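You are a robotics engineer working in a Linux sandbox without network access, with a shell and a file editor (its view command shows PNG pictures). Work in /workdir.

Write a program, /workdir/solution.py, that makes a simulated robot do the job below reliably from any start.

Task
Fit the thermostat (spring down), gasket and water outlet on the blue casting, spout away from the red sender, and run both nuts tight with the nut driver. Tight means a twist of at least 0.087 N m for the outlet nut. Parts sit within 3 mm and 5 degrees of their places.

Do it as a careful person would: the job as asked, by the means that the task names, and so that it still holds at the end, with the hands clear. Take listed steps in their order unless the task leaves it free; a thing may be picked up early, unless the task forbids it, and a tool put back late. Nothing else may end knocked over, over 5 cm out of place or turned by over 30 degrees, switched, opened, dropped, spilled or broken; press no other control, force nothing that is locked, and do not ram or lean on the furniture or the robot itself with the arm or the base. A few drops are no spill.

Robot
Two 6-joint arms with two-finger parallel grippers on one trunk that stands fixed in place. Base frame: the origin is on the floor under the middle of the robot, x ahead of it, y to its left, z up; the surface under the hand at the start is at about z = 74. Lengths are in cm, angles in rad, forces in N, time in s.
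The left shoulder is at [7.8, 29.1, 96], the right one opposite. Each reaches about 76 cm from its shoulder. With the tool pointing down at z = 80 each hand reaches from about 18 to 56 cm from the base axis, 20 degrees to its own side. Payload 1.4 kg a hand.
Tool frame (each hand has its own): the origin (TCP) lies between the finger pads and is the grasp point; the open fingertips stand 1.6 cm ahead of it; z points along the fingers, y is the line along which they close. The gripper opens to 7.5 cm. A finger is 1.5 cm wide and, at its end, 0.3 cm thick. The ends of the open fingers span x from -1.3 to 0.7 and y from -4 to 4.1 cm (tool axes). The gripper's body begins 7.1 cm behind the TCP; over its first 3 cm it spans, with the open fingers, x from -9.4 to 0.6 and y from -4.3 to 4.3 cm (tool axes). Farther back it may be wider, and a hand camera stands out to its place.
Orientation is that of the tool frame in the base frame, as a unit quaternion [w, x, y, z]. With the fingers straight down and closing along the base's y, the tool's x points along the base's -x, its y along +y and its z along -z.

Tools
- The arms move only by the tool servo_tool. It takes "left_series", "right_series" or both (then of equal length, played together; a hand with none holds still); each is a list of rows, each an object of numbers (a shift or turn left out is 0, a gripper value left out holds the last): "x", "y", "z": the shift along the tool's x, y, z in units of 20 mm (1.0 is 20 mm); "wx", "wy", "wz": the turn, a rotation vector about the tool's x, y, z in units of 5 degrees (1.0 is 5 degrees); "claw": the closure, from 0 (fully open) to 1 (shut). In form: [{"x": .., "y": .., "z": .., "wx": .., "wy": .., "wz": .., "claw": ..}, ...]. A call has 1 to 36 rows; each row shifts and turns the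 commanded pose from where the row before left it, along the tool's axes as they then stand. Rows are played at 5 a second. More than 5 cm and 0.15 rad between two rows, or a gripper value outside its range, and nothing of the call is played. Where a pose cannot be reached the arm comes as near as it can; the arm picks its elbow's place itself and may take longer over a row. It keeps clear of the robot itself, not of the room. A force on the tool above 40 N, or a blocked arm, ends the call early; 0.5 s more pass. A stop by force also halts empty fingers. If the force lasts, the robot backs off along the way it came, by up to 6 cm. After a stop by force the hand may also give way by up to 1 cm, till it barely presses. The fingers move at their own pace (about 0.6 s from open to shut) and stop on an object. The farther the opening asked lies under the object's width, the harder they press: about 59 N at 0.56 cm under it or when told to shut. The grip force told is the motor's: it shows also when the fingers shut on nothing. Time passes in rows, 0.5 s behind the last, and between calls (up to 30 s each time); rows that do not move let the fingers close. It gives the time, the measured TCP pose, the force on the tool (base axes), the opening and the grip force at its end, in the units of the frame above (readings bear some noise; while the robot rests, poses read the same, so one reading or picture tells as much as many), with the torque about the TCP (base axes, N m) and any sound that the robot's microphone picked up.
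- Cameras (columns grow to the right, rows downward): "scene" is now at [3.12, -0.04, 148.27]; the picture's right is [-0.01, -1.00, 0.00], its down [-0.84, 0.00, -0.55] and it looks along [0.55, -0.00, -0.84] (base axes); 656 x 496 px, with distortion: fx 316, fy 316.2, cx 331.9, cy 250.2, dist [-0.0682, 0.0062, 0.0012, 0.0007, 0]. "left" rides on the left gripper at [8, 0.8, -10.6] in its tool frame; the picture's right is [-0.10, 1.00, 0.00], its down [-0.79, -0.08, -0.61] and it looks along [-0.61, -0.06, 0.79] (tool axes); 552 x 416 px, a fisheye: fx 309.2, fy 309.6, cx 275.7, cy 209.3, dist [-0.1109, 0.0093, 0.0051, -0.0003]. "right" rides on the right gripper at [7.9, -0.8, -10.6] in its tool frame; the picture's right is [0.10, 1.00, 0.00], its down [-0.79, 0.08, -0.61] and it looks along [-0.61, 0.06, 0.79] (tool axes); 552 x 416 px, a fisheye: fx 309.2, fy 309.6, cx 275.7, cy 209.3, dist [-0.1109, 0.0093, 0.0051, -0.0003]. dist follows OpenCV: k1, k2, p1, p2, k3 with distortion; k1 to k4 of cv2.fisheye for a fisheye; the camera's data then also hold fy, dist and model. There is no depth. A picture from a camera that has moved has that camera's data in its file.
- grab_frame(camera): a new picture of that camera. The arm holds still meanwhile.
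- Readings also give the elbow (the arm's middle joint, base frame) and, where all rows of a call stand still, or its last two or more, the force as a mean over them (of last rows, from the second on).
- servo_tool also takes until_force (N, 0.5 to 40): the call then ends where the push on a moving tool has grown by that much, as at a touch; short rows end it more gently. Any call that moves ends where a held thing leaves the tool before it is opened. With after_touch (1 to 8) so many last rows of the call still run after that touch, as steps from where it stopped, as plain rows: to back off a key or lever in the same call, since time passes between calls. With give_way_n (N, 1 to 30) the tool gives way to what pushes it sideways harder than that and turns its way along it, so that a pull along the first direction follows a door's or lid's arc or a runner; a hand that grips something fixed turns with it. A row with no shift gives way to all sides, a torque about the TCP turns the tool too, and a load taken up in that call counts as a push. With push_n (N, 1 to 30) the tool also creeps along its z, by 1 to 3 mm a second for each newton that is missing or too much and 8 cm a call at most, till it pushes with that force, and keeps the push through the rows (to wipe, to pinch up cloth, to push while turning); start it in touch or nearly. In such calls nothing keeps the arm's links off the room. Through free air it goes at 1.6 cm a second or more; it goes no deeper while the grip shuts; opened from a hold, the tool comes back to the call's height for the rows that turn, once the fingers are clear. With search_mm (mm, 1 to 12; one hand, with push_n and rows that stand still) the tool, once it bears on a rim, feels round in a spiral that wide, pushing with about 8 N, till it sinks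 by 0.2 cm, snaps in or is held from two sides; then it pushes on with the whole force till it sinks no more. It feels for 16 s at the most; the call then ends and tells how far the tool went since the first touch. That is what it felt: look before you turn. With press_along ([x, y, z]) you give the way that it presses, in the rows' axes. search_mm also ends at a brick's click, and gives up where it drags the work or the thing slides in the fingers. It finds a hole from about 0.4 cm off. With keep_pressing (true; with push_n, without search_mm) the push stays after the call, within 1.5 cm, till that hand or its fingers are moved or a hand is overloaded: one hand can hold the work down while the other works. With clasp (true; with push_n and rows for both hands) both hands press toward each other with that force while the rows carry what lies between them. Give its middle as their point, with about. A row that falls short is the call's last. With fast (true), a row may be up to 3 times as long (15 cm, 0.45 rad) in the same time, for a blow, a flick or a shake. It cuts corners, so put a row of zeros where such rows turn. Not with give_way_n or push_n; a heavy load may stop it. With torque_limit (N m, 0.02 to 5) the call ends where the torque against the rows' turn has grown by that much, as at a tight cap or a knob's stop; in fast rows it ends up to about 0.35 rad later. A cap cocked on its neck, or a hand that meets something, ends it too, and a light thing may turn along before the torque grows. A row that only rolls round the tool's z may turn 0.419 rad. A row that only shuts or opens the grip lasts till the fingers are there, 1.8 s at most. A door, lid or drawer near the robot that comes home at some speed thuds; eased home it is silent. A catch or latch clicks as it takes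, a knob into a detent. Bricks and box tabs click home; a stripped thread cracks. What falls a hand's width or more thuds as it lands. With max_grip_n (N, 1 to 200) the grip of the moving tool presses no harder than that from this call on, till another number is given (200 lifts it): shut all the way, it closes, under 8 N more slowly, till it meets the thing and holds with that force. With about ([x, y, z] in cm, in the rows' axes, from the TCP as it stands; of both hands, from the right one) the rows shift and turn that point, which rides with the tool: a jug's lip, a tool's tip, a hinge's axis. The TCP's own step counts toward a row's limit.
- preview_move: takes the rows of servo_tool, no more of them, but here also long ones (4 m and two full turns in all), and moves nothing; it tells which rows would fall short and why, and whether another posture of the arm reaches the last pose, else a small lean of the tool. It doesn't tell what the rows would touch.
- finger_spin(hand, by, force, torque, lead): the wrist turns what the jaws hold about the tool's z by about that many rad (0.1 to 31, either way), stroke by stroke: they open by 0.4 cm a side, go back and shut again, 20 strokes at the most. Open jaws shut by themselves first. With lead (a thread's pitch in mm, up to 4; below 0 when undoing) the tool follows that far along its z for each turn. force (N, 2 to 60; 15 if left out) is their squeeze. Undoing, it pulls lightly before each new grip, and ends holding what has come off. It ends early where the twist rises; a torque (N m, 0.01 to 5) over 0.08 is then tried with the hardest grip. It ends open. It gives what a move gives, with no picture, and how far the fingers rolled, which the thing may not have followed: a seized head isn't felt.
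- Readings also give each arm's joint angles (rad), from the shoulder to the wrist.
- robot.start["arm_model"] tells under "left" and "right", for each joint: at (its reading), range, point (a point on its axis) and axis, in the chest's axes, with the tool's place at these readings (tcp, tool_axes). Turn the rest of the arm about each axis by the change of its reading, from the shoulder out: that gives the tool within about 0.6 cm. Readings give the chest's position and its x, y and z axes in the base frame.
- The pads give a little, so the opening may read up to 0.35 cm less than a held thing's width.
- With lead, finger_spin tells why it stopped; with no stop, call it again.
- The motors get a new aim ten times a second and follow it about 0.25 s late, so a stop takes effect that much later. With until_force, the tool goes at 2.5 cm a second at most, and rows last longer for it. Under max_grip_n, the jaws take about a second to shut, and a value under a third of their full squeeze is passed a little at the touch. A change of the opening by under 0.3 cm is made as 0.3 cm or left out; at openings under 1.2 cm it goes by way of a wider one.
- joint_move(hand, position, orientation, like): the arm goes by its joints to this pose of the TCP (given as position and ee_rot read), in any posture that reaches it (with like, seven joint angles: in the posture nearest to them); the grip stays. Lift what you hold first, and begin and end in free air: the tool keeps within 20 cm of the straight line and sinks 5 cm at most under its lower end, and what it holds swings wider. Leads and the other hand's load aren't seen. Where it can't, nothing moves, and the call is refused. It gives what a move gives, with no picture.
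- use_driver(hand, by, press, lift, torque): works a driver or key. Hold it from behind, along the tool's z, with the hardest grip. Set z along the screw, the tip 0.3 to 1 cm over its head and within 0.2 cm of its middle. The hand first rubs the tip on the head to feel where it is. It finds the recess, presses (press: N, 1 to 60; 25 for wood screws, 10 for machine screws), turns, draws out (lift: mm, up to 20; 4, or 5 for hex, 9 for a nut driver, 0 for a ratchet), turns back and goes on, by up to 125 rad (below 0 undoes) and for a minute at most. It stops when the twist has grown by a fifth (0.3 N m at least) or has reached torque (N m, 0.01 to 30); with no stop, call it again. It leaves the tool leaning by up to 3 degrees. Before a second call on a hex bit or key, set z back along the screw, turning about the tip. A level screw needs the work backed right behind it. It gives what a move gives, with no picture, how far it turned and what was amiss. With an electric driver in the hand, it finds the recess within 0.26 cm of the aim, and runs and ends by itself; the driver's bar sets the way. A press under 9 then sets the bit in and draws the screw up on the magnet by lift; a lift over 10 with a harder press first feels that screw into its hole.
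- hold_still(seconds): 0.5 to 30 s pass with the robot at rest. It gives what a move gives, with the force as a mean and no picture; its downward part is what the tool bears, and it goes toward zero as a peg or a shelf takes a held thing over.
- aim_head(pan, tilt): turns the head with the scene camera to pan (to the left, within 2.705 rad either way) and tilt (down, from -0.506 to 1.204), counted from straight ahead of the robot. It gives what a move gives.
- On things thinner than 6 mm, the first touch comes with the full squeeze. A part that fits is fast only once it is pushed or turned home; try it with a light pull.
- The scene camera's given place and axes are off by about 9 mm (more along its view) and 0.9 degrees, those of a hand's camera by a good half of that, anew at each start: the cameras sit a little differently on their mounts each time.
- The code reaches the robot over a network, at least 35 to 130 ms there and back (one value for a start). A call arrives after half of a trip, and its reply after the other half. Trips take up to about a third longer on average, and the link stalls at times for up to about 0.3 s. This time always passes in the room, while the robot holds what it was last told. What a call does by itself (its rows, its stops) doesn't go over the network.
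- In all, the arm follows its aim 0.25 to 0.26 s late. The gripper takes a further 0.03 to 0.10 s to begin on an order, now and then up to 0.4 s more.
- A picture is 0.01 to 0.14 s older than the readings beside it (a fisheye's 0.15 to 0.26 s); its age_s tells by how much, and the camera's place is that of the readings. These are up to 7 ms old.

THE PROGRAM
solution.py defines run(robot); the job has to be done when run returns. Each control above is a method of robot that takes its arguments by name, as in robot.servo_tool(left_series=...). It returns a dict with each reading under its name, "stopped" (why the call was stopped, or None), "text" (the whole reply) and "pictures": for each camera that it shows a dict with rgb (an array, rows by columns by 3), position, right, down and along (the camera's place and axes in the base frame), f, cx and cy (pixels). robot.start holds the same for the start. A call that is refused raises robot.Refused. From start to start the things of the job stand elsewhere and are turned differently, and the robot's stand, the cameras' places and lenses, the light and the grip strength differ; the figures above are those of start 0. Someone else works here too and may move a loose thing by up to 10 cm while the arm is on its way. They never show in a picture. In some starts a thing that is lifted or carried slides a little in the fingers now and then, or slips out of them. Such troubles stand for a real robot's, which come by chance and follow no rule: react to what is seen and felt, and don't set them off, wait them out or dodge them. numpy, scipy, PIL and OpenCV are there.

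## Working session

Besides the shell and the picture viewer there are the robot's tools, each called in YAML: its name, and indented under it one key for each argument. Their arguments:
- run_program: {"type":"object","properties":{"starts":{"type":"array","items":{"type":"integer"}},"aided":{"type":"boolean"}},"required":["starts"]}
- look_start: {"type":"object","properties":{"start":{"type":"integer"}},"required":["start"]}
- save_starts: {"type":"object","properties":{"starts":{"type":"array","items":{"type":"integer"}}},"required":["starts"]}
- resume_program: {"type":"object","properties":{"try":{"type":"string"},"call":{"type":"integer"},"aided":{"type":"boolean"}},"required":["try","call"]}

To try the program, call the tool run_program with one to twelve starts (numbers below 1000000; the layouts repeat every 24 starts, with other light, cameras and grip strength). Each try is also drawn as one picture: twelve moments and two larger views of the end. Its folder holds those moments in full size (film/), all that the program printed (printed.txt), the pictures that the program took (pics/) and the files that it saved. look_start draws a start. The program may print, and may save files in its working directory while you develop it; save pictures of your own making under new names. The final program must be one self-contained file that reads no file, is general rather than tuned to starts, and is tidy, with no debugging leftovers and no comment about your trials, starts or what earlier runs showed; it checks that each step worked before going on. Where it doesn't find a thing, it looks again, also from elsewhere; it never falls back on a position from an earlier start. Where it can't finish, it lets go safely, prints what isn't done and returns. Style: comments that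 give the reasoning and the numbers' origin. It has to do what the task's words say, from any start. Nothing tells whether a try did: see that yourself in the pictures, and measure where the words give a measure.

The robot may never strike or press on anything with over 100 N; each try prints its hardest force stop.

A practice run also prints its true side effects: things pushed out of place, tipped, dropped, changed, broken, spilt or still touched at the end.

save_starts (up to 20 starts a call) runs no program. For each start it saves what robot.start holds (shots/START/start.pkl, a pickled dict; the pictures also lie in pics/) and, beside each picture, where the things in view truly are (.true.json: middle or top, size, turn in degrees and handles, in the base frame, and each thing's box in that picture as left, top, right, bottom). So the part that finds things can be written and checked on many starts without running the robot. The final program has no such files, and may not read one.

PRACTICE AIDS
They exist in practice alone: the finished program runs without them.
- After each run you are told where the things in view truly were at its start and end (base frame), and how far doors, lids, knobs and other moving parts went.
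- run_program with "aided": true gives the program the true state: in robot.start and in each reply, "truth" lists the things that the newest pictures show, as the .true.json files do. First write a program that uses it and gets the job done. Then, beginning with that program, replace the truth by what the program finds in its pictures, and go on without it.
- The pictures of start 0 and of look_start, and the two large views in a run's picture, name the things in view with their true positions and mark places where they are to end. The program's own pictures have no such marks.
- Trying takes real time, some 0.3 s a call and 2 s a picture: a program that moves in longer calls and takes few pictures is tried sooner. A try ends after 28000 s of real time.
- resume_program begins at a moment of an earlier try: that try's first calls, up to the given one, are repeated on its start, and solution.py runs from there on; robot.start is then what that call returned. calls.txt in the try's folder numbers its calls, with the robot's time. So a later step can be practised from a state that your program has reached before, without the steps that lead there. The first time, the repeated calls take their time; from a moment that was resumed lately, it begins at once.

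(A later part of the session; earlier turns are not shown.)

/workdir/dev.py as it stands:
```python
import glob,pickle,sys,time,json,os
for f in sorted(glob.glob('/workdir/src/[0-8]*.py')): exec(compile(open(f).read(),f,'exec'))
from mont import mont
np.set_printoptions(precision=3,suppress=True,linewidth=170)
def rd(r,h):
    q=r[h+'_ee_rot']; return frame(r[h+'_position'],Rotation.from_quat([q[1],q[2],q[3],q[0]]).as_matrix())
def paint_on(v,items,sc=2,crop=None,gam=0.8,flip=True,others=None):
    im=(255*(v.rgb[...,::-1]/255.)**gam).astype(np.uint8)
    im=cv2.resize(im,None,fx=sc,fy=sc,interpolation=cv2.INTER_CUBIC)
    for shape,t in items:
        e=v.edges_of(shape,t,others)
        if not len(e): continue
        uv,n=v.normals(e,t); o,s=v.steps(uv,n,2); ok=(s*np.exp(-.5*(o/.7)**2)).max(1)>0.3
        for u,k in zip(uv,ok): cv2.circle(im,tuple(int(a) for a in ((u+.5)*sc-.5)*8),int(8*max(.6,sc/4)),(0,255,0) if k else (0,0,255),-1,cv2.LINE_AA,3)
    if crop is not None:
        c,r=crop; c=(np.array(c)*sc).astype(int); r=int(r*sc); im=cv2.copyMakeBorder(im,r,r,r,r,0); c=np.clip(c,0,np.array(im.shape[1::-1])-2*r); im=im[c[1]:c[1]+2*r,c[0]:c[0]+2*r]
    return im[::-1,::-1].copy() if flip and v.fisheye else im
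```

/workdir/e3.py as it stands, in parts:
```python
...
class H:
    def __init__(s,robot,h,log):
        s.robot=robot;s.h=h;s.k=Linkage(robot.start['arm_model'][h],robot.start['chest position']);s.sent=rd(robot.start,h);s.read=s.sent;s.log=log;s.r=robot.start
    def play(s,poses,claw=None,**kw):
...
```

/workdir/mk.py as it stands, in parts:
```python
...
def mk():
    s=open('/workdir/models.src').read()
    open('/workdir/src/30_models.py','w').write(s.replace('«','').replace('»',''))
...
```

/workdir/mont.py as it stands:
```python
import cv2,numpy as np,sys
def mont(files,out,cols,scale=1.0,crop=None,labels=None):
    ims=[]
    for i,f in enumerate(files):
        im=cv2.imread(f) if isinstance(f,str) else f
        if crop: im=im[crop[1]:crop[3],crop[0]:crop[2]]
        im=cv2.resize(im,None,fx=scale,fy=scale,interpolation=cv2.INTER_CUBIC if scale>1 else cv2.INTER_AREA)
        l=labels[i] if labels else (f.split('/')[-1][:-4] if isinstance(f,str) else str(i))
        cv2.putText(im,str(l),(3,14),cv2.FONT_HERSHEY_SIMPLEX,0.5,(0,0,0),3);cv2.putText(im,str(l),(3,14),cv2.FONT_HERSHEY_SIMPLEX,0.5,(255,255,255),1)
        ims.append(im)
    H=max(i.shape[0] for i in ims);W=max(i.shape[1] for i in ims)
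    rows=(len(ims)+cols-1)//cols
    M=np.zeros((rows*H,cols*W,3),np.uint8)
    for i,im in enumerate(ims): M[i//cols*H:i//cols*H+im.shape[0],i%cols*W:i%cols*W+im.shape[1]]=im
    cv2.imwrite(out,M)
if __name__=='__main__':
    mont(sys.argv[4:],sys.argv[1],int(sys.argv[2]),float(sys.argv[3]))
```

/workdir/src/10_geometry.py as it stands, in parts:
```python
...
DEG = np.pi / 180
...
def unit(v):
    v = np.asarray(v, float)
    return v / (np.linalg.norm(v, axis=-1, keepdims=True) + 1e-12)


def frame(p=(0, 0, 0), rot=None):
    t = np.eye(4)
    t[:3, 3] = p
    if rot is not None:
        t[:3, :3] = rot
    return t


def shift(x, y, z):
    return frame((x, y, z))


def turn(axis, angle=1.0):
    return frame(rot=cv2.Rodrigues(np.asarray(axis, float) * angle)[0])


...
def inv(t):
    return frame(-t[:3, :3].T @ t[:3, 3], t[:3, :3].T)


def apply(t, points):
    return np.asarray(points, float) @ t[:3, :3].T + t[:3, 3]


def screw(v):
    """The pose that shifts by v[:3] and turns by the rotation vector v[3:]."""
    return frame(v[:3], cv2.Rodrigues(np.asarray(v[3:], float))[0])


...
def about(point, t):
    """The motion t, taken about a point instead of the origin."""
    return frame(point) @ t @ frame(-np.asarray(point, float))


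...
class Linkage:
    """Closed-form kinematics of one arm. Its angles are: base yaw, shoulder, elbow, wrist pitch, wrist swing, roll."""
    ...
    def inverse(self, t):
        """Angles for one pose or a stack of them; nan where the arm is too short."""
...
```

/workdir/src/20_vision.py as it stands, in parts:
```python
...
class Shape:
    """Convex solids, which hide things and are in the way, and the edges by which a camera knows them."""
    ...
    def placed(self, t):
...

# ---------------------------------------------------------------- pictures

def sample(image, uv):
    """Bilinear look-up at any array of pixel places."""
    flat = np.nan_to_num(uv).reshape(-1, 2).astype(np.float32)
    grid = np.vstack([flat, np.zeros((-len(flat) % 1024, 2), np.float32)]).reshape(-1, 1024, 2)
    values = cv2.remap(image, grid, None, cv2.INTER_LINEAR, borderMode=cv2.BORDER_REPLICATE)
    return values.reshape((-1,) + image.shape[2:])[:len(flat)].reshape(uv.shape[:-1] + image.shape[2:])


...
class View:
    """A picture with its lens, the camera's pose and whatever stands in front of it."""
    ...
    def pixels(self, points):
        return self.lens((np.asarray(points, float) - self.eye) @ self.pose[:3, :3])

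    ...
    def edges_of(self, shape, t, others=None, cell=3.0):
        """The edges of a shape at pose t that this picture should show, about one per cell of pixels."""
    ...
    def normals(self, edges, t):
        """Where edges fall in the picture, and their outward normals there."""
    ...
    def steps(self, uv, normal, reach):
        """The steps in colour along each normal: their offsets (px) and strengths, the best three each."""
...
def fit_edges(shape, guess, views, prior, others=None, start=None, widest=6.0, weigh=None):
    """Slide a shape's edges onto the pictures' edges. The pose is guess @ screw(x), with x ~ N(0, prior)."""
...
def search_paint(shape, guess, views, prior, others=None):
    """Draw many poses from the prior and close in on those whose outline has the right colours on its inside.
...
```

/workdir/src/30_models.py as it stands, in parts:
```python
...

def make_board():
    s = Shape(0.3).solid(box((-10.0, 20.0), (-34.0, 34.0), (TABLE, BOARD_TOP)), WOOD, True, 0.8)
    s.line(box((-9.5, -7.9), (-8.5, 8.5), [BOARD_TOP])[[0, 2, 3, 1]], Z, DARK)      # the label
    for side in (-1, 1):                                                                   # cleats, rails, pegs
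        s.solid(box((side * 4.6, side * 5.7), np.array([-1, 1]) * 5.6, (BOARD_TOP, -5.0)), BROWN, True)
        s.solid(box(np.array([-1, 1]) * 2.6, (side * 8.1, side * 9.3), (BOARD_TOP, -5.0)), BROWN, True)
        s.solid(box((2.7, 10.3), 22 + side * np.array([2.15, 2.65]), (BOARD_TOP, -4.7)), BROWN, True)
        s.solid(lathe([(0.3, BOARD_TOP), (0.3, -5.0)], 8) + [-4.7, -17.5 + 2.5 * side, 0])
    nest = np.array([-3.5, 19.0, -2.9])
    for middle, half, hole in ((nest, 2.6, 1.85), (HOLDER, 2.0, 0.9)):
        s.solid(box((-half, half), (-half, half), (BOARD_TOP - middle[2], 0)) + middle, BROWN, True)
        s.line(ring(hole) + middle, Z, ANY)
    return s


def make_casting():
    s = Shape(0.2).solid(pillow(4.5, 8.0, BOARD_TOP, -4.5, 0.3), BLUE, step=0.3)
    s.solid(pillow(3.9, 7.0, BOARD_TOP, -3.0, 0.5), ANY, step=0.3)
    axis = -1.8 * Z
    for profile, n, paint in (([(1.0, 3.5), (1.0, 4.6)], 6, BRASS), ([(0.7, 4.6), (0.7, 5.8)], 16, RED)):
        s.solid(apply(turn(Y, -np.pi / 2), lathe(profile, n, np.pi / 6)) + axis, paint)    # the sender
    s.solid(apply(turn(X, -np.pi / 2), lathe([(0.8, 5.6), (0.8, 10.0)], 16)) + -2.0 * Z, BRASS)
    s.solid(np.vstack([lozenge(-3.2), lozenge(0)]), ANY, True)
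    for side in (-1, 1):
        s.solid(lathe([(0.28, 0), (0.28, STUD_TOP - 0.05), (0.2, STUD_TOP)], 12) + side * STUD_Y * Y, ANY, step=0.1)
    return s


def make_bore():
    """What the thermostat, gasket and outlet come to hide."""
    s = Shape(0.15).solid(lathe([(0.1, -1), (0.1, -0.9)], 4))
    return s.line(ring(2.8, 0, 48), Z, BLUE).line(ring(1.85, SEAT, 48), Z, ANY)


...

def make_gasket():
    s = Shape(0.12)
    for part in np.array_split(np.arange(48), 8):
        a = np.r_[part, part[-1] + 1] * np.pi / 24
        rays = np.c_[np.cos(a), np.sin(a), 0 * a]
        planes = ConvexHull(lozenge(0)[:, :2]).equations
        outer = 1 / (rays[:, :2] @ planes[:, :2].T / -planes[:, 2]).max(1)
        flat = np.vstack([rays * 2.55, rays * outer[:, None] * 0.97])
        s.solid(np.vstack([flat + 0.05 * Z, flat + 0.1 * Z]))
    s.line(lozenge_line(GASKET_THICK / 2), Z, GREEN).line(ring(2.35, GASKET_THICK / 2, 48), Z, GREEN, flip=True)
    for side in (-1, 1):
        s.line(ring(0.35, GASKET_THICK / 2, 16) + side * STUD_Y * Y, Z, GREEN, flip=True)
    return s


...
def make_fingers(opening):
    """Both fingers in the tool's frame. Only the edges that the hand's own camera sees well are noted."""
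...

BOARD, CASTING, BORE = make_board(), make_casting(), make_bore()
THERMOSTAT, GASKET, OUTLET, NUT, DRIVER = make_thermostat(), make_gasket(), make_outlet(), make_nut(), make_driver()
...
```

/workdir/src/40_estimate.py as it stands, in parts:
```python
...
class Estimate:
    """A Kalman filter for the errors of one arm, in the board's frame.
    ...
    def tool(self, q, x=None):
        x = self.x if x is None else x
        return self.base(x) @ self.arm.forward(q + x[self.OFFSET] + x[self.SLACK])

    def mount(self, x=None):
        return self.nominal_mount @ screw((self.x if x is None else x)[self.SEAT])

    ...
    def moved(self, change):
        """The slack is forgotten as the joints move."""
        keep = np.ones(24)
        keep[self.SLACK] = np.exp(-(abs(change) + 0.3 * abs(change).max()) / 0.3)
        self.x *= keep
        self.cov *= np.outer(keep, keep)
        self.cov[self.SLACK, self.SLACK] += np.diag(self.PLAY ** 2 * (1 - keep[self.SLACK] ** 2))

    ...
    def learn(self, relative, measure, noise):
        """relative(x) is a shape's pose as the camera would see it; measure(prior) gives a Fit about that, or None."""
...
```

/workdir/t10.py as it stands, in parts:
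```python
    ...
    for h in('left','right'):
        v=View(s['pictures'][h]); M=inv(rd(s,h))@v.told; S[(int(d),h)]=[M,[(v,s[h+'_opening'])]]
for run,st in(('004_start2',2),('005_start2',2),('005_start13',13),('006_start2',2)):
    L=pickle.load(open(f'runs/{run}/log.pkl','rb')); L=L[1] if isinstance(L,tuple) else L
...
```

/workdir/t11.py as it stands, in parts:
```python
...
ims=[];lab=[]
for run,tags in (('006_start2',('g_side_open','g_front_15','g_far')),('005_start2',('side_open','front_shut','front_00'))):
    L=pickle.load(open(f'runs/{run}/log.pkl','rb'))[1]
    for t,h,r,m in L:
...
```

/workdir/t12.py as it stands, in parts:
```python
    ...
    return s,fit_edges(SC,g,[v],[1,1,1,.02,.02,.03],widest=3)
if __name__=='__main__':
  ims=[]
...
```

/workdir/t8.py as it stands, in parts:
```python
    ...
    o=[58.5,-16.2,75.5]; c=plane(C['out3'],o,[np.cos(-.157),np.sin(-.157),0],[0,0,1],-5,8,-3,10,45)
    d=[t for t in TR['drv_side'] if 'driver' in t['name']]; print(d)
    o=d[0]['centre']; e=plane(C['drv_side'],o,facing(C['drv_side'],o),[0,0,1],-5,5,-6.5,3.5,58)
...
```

View /workdir/v/a.png

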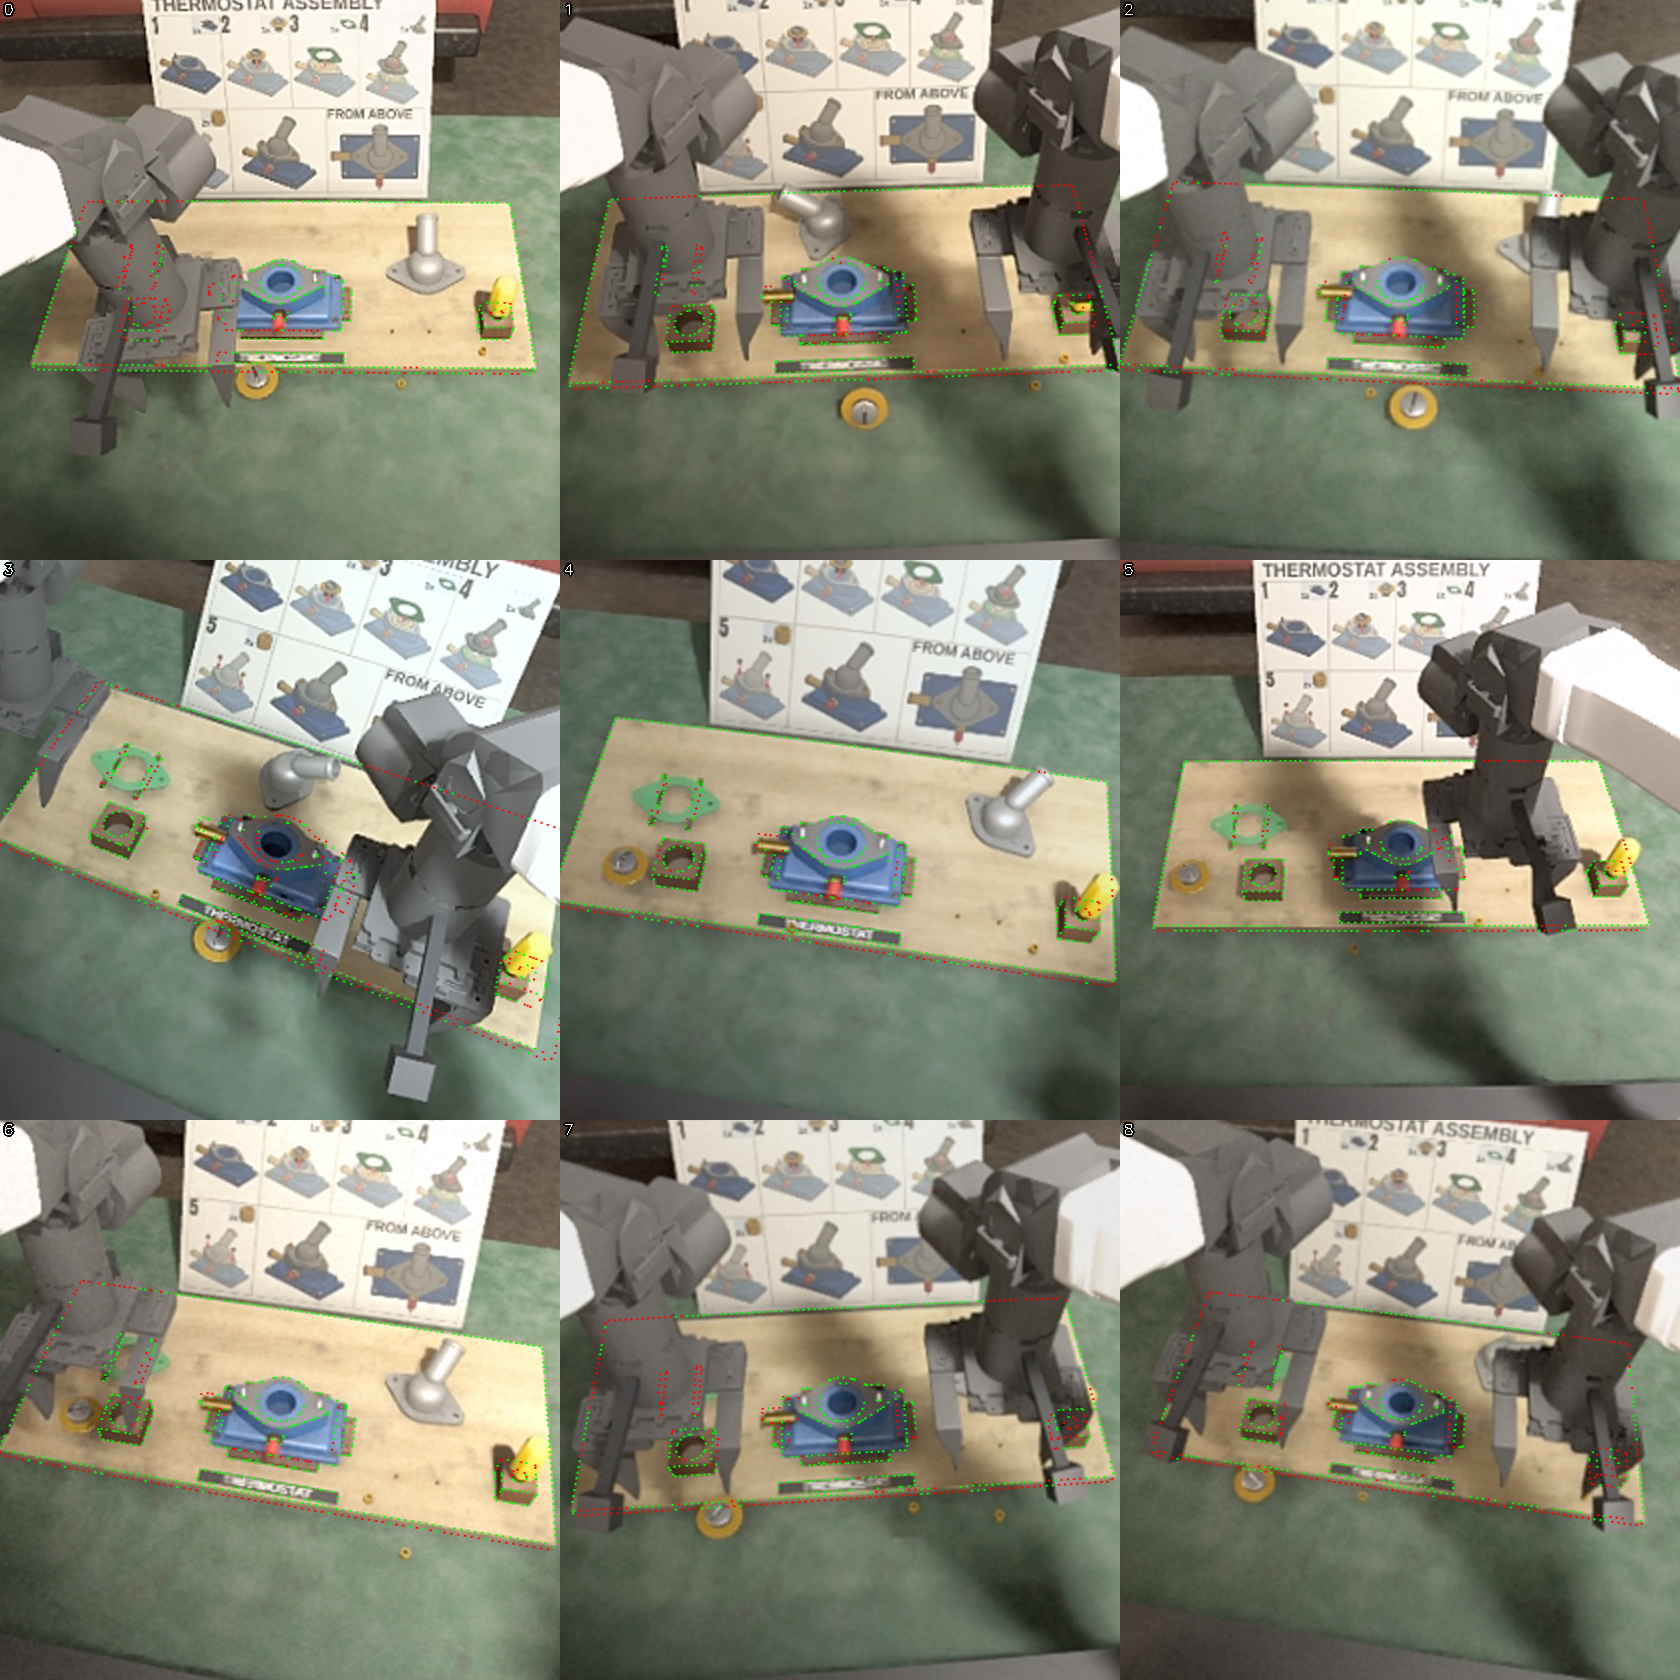

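```bash
cd /workdir; cat > t13.py <<'E'
from dev import *
def replay(run,st,show=False):
    L=pickle.load(open(f'runs/{run}/log.pkl','rb'))
    start,L=L if isinstance(L,tuple) else (pickle.load(open(f'shots/{st}/start.pkl','rb')),L)
    board=shift(49.5+.7,2-.8,81)@turn(Z,.01)
    E={};Q={}
    SC=BOARD+CASTING+BORE
    parts={}
    for t in (json.load(open(f'shots/{st}/pics/000_{c}.true.json'))['things'] for c in ('scene','left','right')):
        for k in t:
            c=np.array(k['centre'])-[49.5,2,81]
            if 'thermostat'==k['name'][-10:]: parts['th']=(THERMOSTAT,frame(c+[0,0,.25]))
            if 'gasket' in k['name']: parts['ga']=(GASKET,shift(6.5,22,-4.7))
            if 'water outlet'==k['name']: y=(k['yaw']+90)*DEG; parts['ou']=(OUTLET,frame(np.r_[c[:2],-5.5])@turn(Z,y)@shift(-1.35,0,0))
            if 'nut driver' in k['name']: parts['dr']=(DRIVER,frame(c-[0,0,4.9]))
            if 'outlet nut'==k['name']: parts['n%d'%(c[1]>-10)]=(NUT,frame(np.r_[c[:2],-6.55 if c[2]<-6 else -5.05])@turn(Z,(k['yaw']+90)*DEG))
    others=Shape()
    for s,t in parts.values(): others=others+s.placed(t)
    for h in ('left','right'):
        arm=Linkage(start['arm_model'][h],start['chest position']); v=View(start['pictures'][h]); E[h]=Estimate(arm,inv(rd(start,h))@v.told,board); Q[h]=arm.inverse(rd(start,h))
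    out=[]
    for tag,h,r,m in [('start',h,start,start) for h in E]+L:
        if h=='scene': continue
        t0=time.time()
        v=View(r['pictures'][h]); e=E[h]; q=e.arm.inverse(v.told@inv(e.nominal_mount)); e.moved(q-Q[h]); Q[h]=q
        F=make_fingers(m[h+'_opening'])
        def mf(prior):
            v.pose=e.mount(); x=None
            if tag=='start':
                g=cv2.GaussianBlur(np.log(v.rgb.mean(2)+10),(0,0),1); G=np.hypot(cv2.Sobel(g,-1,1,0),cv2.Sobel(g,-1,0,1)).clip(0,.8); G=cv2.GaussianBlur(G,(0,0),1.)
                sf=np.stack(np.meshgrid(*[np.arange(-1.2,1.21,.08)]*3),-1).reshape(-1,1,3); sc=sample(G,v.pixels(F.edges[::4,:3]+sf)).mean(1); x=np.r_[sf[sc.argmax(),0],0,0,0]
            return fit_edges(F,np.eye(4),[v],prior,start=x,widest=4 if tag=='start' else 2)
        ff=e.learn(lambda x:inv(e.mount(x)),mf,[.03]*3+[.003]*3)
        v.screen=(F+PALM).placed(inv(e.mount()))
        cam=lambda x:e.tool(q,x)@e.mount(x)
        v.pose=cam(e.x); before=e.tool(q)
        def ms(prior):
            x,s=search_paint(SC,np.eye(4),[v],prior,others) if np.sqrt(np.trace(prior[:3,:3]))>0.5 else (None,0)
            f=fit_edges(SC,np.eye(4),[v],prior,others,start=x,widest=4)
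            return f if f.share>.45 and f.count>100 else None
        f=None if tag=='start' or tag[:2] in('g_','ow','si','fr','sh','o0') or tag in('drv_side','drv_own','drv_end') else e.learn(lambda x:inv(cam(x)),ms,[.02]*3+[.001]*3)
        v.pose=cam(e.x)
        if show: print(tag,'fing %.2f'%ff.share,ff.x[:3],f and (round(f.share,2),f.count),(e.tool(q)[:3,3]-before[:3,3])*10,round(time.time()-t0,1))
        out.append((tag,h,v,f,m,e.mount(),q))
    if show:
        for h in E: print(h,E[h].x[:6]/DEG,E[h].x[12:15],E[h].x[15:18]/DEG,E[h].x[18:21],E[h].x[21:]/DEG)
    return out,parts,others
if __name__=='__main__':
    R={}
    for run,st in(('004_start2',2),('005_start2',2),('005_start13',13),('006_start2',2)):
        R[run]=replay(run,st,run!='005_start2')
    for run in R:
        for o in R[run][0]: o[2].maps={}
    pickle.dump(R,open('views.pkl','wb'))
E
time python t13.py
```

```text
start fing 0.86 [ 0.047  0.61  -0.627] None [0. 0. 0.] 0.5
start fing 0.91 [ 0.164 -0.66  -0.539] None [0. 0. 0.] 0.3
a fing 0.89 [-0.015 -0.004 -0.012] (np.float64(0.8), 731) [  4.442 -13.203  -1.799] 0.3
thermo fing 0.89 [-0.002  0.002  0.008] (np.float64(0.75), 480) [2.654 2.498 1.325] 0.1
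thermo2 fing 0.92 [-0.004  0.006 -0.009] (np.float64(0.45), 602) [-0.568  1.569  0.527] 0.0
nut fing 0.92 [0.001 0.003 0.007] (np.float64(0.67), 606) [ 0.542  1.418 -2.593] 0.0
cast fing 0.91 [-0.001  0.002 -0.002] None [0. 0. 0.] 0.0
cast2 fing 0.90 [-0.003  0.001 -0.01 ] (np.float64(0.65), 821) [-0.327  0.216 -3.575] 0.0
cast3 fing 0.81 [-0.008  0.    -0.002] (np.float64(0.59), 619) [-1.927 -1.642 -0.353] 0.0
gasket fing 0.89 [-0.    -0.002  0.001] (np.float64(0.46), 395) [ 1.686 -0.121 -1.101] 0.0
driver fing 0.91 [ 0.01   0.007 -0.003] (np.float64(0.85), 508) [10.757 -8.708 -0.949] 0.3
driver2 fing 0.89 [-0.001  0.004 -0.005] (np.float64(0.82), 403) [-0.451 -0.474 -0.27 ] 0.1
outlet fing 0.92 [ 0.004 -0.001 -0.006] (np.float64(0.93), 261) [-0.529 -1.972 -0.875] 0.0
outlet2 fing 0.89 [-0.007  0.001  0.007] (np.float64(0.89), 477) [-0.762  1.74  -0.933] 0.0
cast4 fing 0.89 [-0.001 -0.     0.002] (np.float64(0.77), 765) [-1.212 -0.464 -1.353] 0.0
left [ 0.402 -0.445  0.517 -2.67   2.341  2.051] [-0.577 -0.23   0.56 ] [ 0.383 -0.109 -0.002] [-0.754 -1.79  -0.041] [ 0.039 -0.     0.408]
right [ 0.006  0.716 -0.98  -0.705  0.166 -2.425] [ 0.446 -0.183  0.566] [-0.157  0.812 -0.043] [ 0.294 -1.17  -0.009] [ 0.008 -0.019  0.006]
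start fing 0.88 [ 0.077 -0.056 -0.847] None [0. 0. 0.] 0.5
start fing 0.92 [ 0.299 -0.155 -0.414] None [0. 0. 0.] 0.3
left0 fing 0.88 [-0.01  -0.003  0.014] (np.float64(0.83), 968) [ 6.972 -6.19  -2.352] 0.3
left1 fing 0.93 [-0.004 -0.001  0.003] (np.float64(0.81), 995) [ 0.951  2.24  -0.255] 0.1
left2 fing 0.90 [-0.01  -0.003 -0.008] (np.float64(0.81), 645) [-0.783 -0.458 -0.32 ] 0.0
left3 fing 0.93 [-0.009  0.002 -0.001] (np.float64(0.83), 866) [ 0.552  2.094 -0.059] 0.0
left4 fing 0.90 [-0.007  0.003 -0.009] (np.float64(0.83), 697) [-0.779  0.396 -0.836] 0.0
left5 fing 0.92 [-0.006  0.001 -0.007] (np.float64(0.73), 733) [0.959 1.429 0.048] 0.0
left6 fing 0.84 [-0.01   0.003  0.003] (np.float64(0.86), 577) [-1.698 -1.603  0.428] 0.0
left7 fing 0.91 [-0.01   0.     0.002] (np.float64(0.84), 736) [ 0.169  1.373 -0.823] 0.0
left8 fing 0.89 [-0.001 -0.002  0.009] (np.float64(0.8), 969) [-0.7   -0.068 -0.447] 0.0
left9 fing 0.86 [-0.008  0.006  0.002] (np.float64(0.77), 836) [ 0.076  1.958 -0.56 ] 0.0
left10 fing 0.87 [-0.002  0.001  0.003] (np.float64(0.72), 953) [0.299 0.855 0.185] 0.0
left11 fing 0.84 [-0.011 -0.002  0.016] (np.float64(0.87), 669) [-0.838 -0.727  0.943] 0.0
left12 fing 0.91 [0.001 0.001 0.013] (np.float64(0.67), 658) [ 2.116 -0.148 -1.347] 0.0
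left13 fing 0.92 [ 0.002 -0.001  0.004] (np.float64(0.72), 743) [0.102 1.172 0.346] 0.0
left14 fing 0.92 [-0.006 -0.003  0.003] (np.float64(0.79), 637) [-0.114 -1.573 -0.313] 0.0
left15 fing 0.90 [0.002 0.    0.006] (np.float64(0.79), 774) [ 1.66  -1.204 -0.158] 0.0
left16 fing 0.93 [-0.007  0.003 -0.004] (np.float64(0.76), 694) [-0.231 -0.482 -1.406] 0.0
left17 fing 0.90 [-0.013 -0.005  0.001] (np.float64(0.79), 882) [0.093 0.361 0.174] 0.0
right0 fing 0.94 [ 0.003  0.018 -0.002] (np.float64(0.85), 711) [10.193 -1.056  2.266] 0.3
right1 fing 0.92 [-0.005  0.011  0.002] (np.float64(0.49), 769) [ 0.05  -1.004  2.359] 0.0
right2 fing 0.88 [0.004 0.003 0.005] (np.float64(0.5), 730) [ 0.889  0.205 -1.203] 0.0
right3 fing 0.91 [-0.004  0.002 -0.   ] (np.float64(0.48), 847) [ 0.212 -0.783  0.486] 0.0
right4 fing 0.85 [-0.001  0.003  0.009] (np.float64(0.51), 727) [ 0.013 -1.66   1.508] 0.0
right5 fing 0.87 [0.004 0.004 0.004] (np.float64(0.53), 715) [-0.269  0.191 -0.12 ] 0.0
right6 fing 0.90 [-0.     0.     0.005] None [0. 0. 0.] 0.0
right7 fing 0.85 [0.003 0.001 0.007] (np.float64(0.45), 872) [-0.575  0.213 -0.761] 0.0
right8 fing 0.90 [ 0.001 -0.001 -0.003] (np.float64(0.5), 903) [-0.837  1.57  -2.844] 0.1
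right9 fing 0.87 [-0.003  0.002  0.004] (np.float64(0.58), 713) [ 0.285  0.906 -0.771] 0.0
right10 fing 0.90 [ 0.005  0.002 -0.001] (np.float64(0.65), 689) [-0.35  -1.376  0.674] 0.0
right11 fing 0.90 [-0.004 -0.     0.006] (np.float64(0.51), 737) [ 0.2    0.982 -1.224] 0.0
right12 fing 0.90 [ 0.004  0.004 -0.003] (np.float64(0.5), 409) [-1.01  -0.393 -0.308] 0.0
right13 fing 0.92 [ 0.     0.004 -0.008] (np.float64(0.59), 519) [-0.948 -0.234 -0.045] 0.0
right14 fing 0.89 [ 0.002  0.001 -0.009] (np.float64(0.51), 497) [ 1.074  1.512 -1.874] 0.0
right15 fing 0.94 [ 0.001  0.001 -0.008] (np.float64(0.51), 550) [-0.427  1.79  -0.126] 0.0
right16 fing 0.94 [-0.     0.002 -0.007] (np.float64(0.54), 587) [ 0.467 -2.121  1.601] 0.0
right17 fing 0.89 [ 0.002  0.002 -0.006] (np.float64(0.6), 711) [-2.333  0.101  1.421] 0.0
side_open fing 0.88 [0.006 0.003 0.016] None [0. 0. 0.] 0.0
side_shut fing 0.84 [0.007 0.005 0.008] None [0. 0. 0.] 0.0
shut fing 0.60 [-0.011 -0.043 -0.002] None [0. 0. 0.] 0.0
front_shut fing 0.89 [0.008 0.002 0.012] None [0. 0. 0.] 0.0
front_08 fing 0.87 [0.012 0.005 0.017] None [0. 0. 0.] 0.0
o08 fing 0.69 [0.016 0.039 0.014] None [0. 0. 0.] 0.0
front_05 fing 0.87 [0.01  0.004 0.012] None [0. 0. 0.] 0.0
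o05 fing 0.78 [0.001 0.013 0.021] None [0. 0. 0.] 0.0
front_00 fing 0.90 [0.007 0.003 0.009] None [0. 0. 0.] 0.0
o00 fing 0.78 [ 0.003 -0.005  0.011] None [0. 0. 0.] 0.0
left [0.283 0.173 0.021 1.345 0.452 0.778] [ 0.131 -0.41   0.696] [ 0.279 -0.302  0.293] [ 1.01  -1.207 -0.234] [ 0.066 -0.08   0.284]
right [ 0.988 -1.366  0.187 -0.789 -0.785 -2.048] [-0.229  0.027  0.515] [ 0.105  1.442 -0.509] [ 1.656 -1.592 -0.687] [-0.075 -0.086  0.997]
start fing 0.86 [ 0.045  0.611 -0.627] None [0. 0. 0.] 0.5
start fing 0.91 [ 0.164 -0.659 -0.537] None [0. 0. 0.] 0.3
g_side_open fing 0.80 [0.004 0.003 0.005] None [0. 0. 0.] 0.0
own_open fing 0.84 [-0.02   0.001  0.01 ] None [0. 0. 0.] 0.0
g_side_shut fing 0.85 [ 0.005  0.001 -0.   ] None [0. 0. 0.] 0.0
own_shut fing 0.54 [-0.031  0.052 -0.029] None [0. 0. 0.] 0.0
g_front_shut fing 0.85 [-0.006  0.002  0.002] None [0. 0. 0.] 0.0
g_front_15 fing 0.86 [-0.009 -0.006  0.005] None [0. 0. 0.] 0.0
own_15 fing 0.55 [ 0.031 -0.013  0.002] None [0. 0. 0.] 0.0
g_diag_15 fing 0.85 [-0.005 -0.004  0.001] None [0. 0. 0.] 0.0
g_far fing 0.83 [-0.005  0.001  0.007] None [0. 0. 0.] 0.0
th0 fing 0.88 [ 0.006  0.003 -0.014] (np.float64(0.77), 697) [ 6.712 -8.706 -2.019] 0.3
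th1 fing 0.82 [ 0.002  0.004 -0.012] (np.float64(0.75), 382) [1.123 0.55  0.956] 0.2
out0 fing 0.91 [-0.002  0.005 -0.013] (np.float64(0.83), 267) [1.054 2.175 0.829] 0.0
out1 fing 0.44 [-0.    -0.004  0.001] (np.float64(0.49), 207) [-0.415  0.762  1.02 ] 0.0
out2 fing 0.92 [ 0.008  0.003 -0.013] (np.float64(0.73), 256) [-0.516 -0.689  1.217] 0.0
out3 fing 0.91 [ 0.001  0.002 -0.003] (np.float64(0.62), 317) [-0.467 -0.575  1.521] 0.0
drv_hover fing 0.90 [ 0.006  0.006 -0.014] (np.float64(0.91), 345) [1.398 1.948 0.769] 0.0
drv_low fing 0.91 [ 0.007  0.006 -0.011] (np.float64(0.85), 325) [1.337 0.671 0.866] 0.0
drv_grip fing 0.65 [ 0.004 -0.016  0.001] (np.float64(0.87), 312) [-0.151 -0.503 -0.149] 0.0
drv_up fing 0.62 [ 0.007 -0.01  -0.002] (np.float64(0.91), 321) [ 0.044  0.518 -0.761] 0.0
drv_side fing 0.78 [-0.003 -0.009 -0.001] None [0. 0. 0.] 0.0
drv_own fing 0.62 [ 0.01  -0.019 -0.011] None [0. 0. 0.] 0.0
drv_end fing 0.81 [-0.005 -0.008  0.017] None [0. 0. 0.] 0.0
left [0. 0. 0. 0. 0. 0.] [-0.654 -0.22   0.553] [ 0.423  0.142 -0.206] [0. 0. 0.] [0. 0. 0.]
right [-0.104  0.368 -0.364 -0.952  0.492 -1.809] [ 0.502 -0.183  0.565] [-0.161  0.628  0.014] [ 0.424 -1.111 -0.233] [ 0.027 -0.112 -0.107]
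real	0m10.490s
user	0m11.205s
sys	0m2.059s
```

```bash
cd /workdir; cat > bundle.py <<'E'
from dev import *
import re
from scipy.spatial import cKDTree
SRC=open('models.src').read()
PAR0=np.array([float(x) for x in re.findall('«(.*?)»',SRC)])
def text(par,fmt='%r',keep=False):
    it=iter(par); return re.sub('«(.*?)»',lambda m:(('«%s»' if keep else '(%s)')%(fmt%float(next(it)))),SRC)
OWNER=[]
for m in re.finditer('«(.*?)»',SRC):
    d=re.findall(r'def (\w+)',SRC[:m.start()]); OWNER.append(d[-1] if d else 'top')
def build(par,names):
    g=dict(globals()); exec(text(par).split('BOARD, CASTING, BORE =')[0],g)
    return {n:eval(c,g) for n,c in names.items()}
def derivs(par,names,free):
    B=build(par,names); D={n:np.zeros((len(par),len(s.edges),3),np.float32) for n,s in B.items()}
    for j in free:
        p=par.copy(); p[j]+=0.01; nm={n:c for n,c in names.items() if OWNER[j]=='top' or OWNER[j] in c}; C=build(p,nm)
        for n in nm:
            a,b=B[n].edges,C[n].edges
            key=lambda e:np.c_[e[:,:3],.5*np.abs(e[:,3:6]),.3*unit(e[:,6:9]+e[:,9:12]),e[:,17]*10]
            i=cKDTree(key(b)).query(key(a))[1]; d=b[i,:3]-a[:,:3]; d-=b[i,3:6]*(d*b[i,3:6]).sum(1)[:,None]; d/=0.01; d[np.linalg.norm(d,axis=1)>12]=0; D[n][j]=d
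    for s in B.values(): s.edges=np.c_[s.edges,np.arange(len(s.edges))]
    return B,D
def solve(par,names,obs,poses,free,reaches=(4,3,2,2,1.5),reg=4.,vprior=(.3,.01)):
    """obs: [(view,[(shape name,pose key,others)])]; poses: key->[pose,prior sigmas]"""
    par=par.copy(); keys=list(poses); n=len(par); N=n+6*len(keys)
    for reach in reaches:
        B,D=derivs(par,names,free); H=np.zeros((N,N)); g=np.zeros(N); st=[]; met=[]
        for v,items in obs:
            Js=[];Ks=[];os_=[];ws=[]
            for name,key,others in items:
                t=poses[key][0]; e=v.edges_of(B[name],t,others)
                if len(e)<5: continue
                uv,nn=v.normals(e,t); o,s=v.steps(uv,nn,reach); m=s*np.exp(-.5*(o/(.5*reach))**2); i=m.argmax(1); r=np.arange(len(o)); off=o[r,i]; w=(m[r,i]>.15)/(1+(off/(.3*reach))**2)
                P=apply(t,e[:,:3]); G=np.stack([((v.pixels(P+1e-4*d)-uv)*nn).sum(1)*1e4 for d in np.eye(3)],1)
                Js.append(np.c_[G,np.cross(P-v.eye,G)]); Gl=G@t[:3,:3]
                K=np.zeros((len(e),N)); K[:,:n]=np.einsum('jnk,nk->nj',D[name][:,e[:,18].astype(int)],Gl); k=n+6*keys.index(key); K[:,k:k+6]=np.c_[Gl,np.cross(e[:,:3],Gl)]
                Ks.append(K); os_.append(off); ws.append(w); met.append((np.abs(off)<.7)&(w>0))
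            if not Js: st.append(None); continue
            J,K,off,w=map(np.concatenate,(Js,Ks,os_,ws))
            A=np.linalg.inv(J.T@(J*w[:,None])+np.diag(1/np.repeat(vprior,3)**2)); Bm=J.T@(K*w[:,None]); b=J.T@(w*off)
            H+=K.T@(K*w[:,None])-Bm.T@A@Bm; g+=K.T@(w*off)-Bm.T@A@b; st.append((A,Bm,b))
        R=np.r_[np.where(np.isin(np.arange(n),free),reg,1e9),np.concatenate([1/(np.array(poses[k][1])+1e-6)**2 for k in keys])]
        d=np.linalg.solve(H+np.diag(R),g); d[:n]=d[:n].clip(-.3,.3); par+=d[:n]
        for i,k in enumerate(keys): poses[k][0]=poses[k][0]@screw(d[n+6*i:n+6*i+6])
        for (v,_),s in zip(obs,st):
            if s: v.pose=inv(about(v.eye,screw(s[0]@(s[2]-s[1]@d))))@v.pose
        print(reach,'met %.3f'%np.concatenate(met).mean(),'step %.3f'%np.abs(d[:n]).max())
    sd=np.sqrt(np.diag(np.linalg.inv(H+np.diag(R))))
    return par,sd[:n]
def report(par,sd,free):
    for m,j in zip(re.finditer('«(.*?)»',SRC),range(len(par))):
        if j in free: print(j,OWNER[j],repr(SRC[max(0,m.start()-22):m.end()].replace('«','').replace('»','').split('\n')[-1]),'-> %.2f +-%.2f'%(par[j],sd[j]))
def save(par):
    open('models.src','w').write(text(np.round(par,2),'%r',True)); import mk; mk.mk()
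E
cat > t14.py <<'E'
from bundle import *
R=pickle.load(open('views.pkl','rb'))
names={'board':'make_board()','cast':'make_casting()','bore':'make_bore()','ga':'make_gasket()'}
poses={'I':[np.eye(4),[0]*6],'ga':[shift(6.5,22,-4.7),[0,0,0,0,0,0]]}
obs=[]
for run,(out,parts,others) in R.items():
    for tag,h,v,f,m,M,q in out:
        if f is not None and f.share>.6: obs.append((v,[('board','I',others+CASTING),('cast','I',others+BOARD),('bore','I',others+CASTING),('ga','ga',CASTING)]))
print(len(obs))
free=[j for j,o in enumerate(OWNER) if o in('top','make_board','make_casting','make_bore','make_gasket') and j not in (2,3,8,9,10,11)]
par,sd=solve(PAR0,names,obs,poses,free,(4,4,3,3,2,2,1.5,1.5))
report(par,sd,free); save(par)
pickle.dump(R,open('views2.pkl','wb'))
E
time python t14.py
```

```text
74
4 met 0.688 step 0.133
4 met 0.768 step 0.063
3 met 0.785 step 0.034
3 met 0.789 step 0.038
2 met 0.793 step 0.025
2 met 0.795 step 0.024
1.5 met 0.796 step 0.015
1.5 met 0.796 step 0.016
0 top 'LE, BOARD_TOP = -7.0, -5.5' -> -5.51 +-0.00
1 top 'UD_Y, STUD_TOP = 4.6, 1.6' -> 1.53 +-0.01
4 top 'HOLDER = np.array([-3.5' -> -3.51 +-0.01
5 top 'R = np.array([-3.5, -29.0' -> -29.10 +-0.01
6 top 'ray([-3.5, -29.0, -2.5' -> -2.52 +-0.01
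7 top 'SEAT = -0.2' -> -0.20 +-0.50
12 make_board '    s.line(box((-9.5' -> -9.56 +-0.00
13 make_board '  s.line(box((-9.5, -7.9' -> -7.88 +-0.00
14 make_board 'ox((-9.5, -7.9), (-8.5' -> -8.52 +-0.01
15 make_board '5, -7.9), (-8.5, 8.5' -> 8.51 +-0.01
16 make_board '  s.solid(box((side * 4.6' -> 4.62 +-0.00
17 make_board '(side * 4.6, side * 5.7' -> 5.75 +-0.00
18 make_board ', np.array([-1, 1]) * 5.6' -> 5.59 +-0.01
19 make_board ' * 5.6, (BOARD_TOP, -5.0' -> -4.90 +-0.00
20 make_board 'x(np.array([-1, 1]) * 2.6' -> 2.68 +-0.01
21 make_board ' 1]) * 2.6, (side * 8.1' -> 8.12 +-0.00
22 make_board '(side * 8.1, side * 9.3' -> 9.27 +-0.00
23 make_board '* 9.3), (BOARD_TOP, -5.0' -> -4.89 +-0.00
24 make_board '        s.solid(box((2.7' -> 2.54 +-0.01
25 make_board '  s.solid(box((2.7, 10.3' -> 10.44 +-0.02
26 make_board '22 + side * np.array([2.15' -> 2.13 +-0.01
27 make_board 'e * np.array([2.15, 2.65' -> 2.65 +-0.01
28 make_board '    nest = np.array([-3.5' -> -3.52 +-0.00
29 make_board 't = np.array([-3.5, 19.0' -> 19.04 +-0.00
30 make_board 'rray([-3.5, 19.0, -2.9' -> -2.73 +-0.00
31 make_board 'half, hole in ((nest, 2.6' -> 2.60 +-0.00
32 make_board 'ole in ((nest, 2.6, 1.85' -> 1.89 +-0.00
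33 make_board '6, 1.85), (HOLDER, 2.0' -> 1.99 +-0.00
34 make_board '85), (HOLDER, 2.0, 0.9' -> 0.86 +-0.01
35 make_casting 'ape(0.2).solid(pillow(4.5' -> 4.50 +-0.00
36 make_casting ').solid(pillow(4.5, 8.0' -> 8.01 +-0.00
37 make_casting '5, 8.0, BOARD_TOP, -4.5' -> -4.34 +-0.01
38 make_casting '    s.solid(pillow(3.9' -> 3.91 +-0.01
39 make_casting 's.solid(pillow(3.9, 7.0' -> 6.87 +-0.01
40 make_casting '9, 7.0, BOARD_TOP, -3.0' -> -3.00 +-0.01
41 make_casting '    axis = -1.8' -> -2.01 +-0.01
42 make_casting 'file, n, paint in (([(1.0' -> 0.91 +-0.01
43 make_casting ' in (([(1.0, 3.5), (1.0' -> 0.99 +-0.01
44 make_casting '(1.0, 3.5), (1.0, 4.6' -> 4.60 +-0.01
45 make_casting '4.6)], 6, BRASS), ([(0.7' -> 0.73 +-0.01
46 make_casting 'SS), ([(0.7, 4.6), (0.7' -> 0.68 +-0.01
47 make_casting '(0.7, 4.6), (0.7, 5.8' -> 5.84 +-0.01
48 make_casting ' -np.pi / 2), lathe([(0.8' -> 0.78 +-0.01
49 make_casting 'lathe([(0.8, 5.6), (0.8' -> 0.80 +-0.01
50 make_casting '(0.8, 5.6), (0.8, 10.0' -> 9.90 +-0.01
51 make_casting '.8, 10.0)], 16)) + -2.0' -> -2.07 +-0.01
52 make_casting '      s.solid(lathe([(0.28' -> 0.29 +-0.00
53 make_casting '(lathe([(0.28, 0), (0.28' -> 0.27 +-0.00
54 make_bore '   return s.line(ring(2.8' -> 2.80 +-0.00
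55 make_bore '), Z, BLUE).line(ring(1.85' -> 1.85 +-0.50
64 make_gasket ', Z, GREEN).line(ring(2.35' -> 2.36 +-0.01
65 make_gasket '        s.line(ring(0.35' -> 0.33 +-0.01
real	0m16.266s
user	0m24.122s
sys	0m1.781s
```

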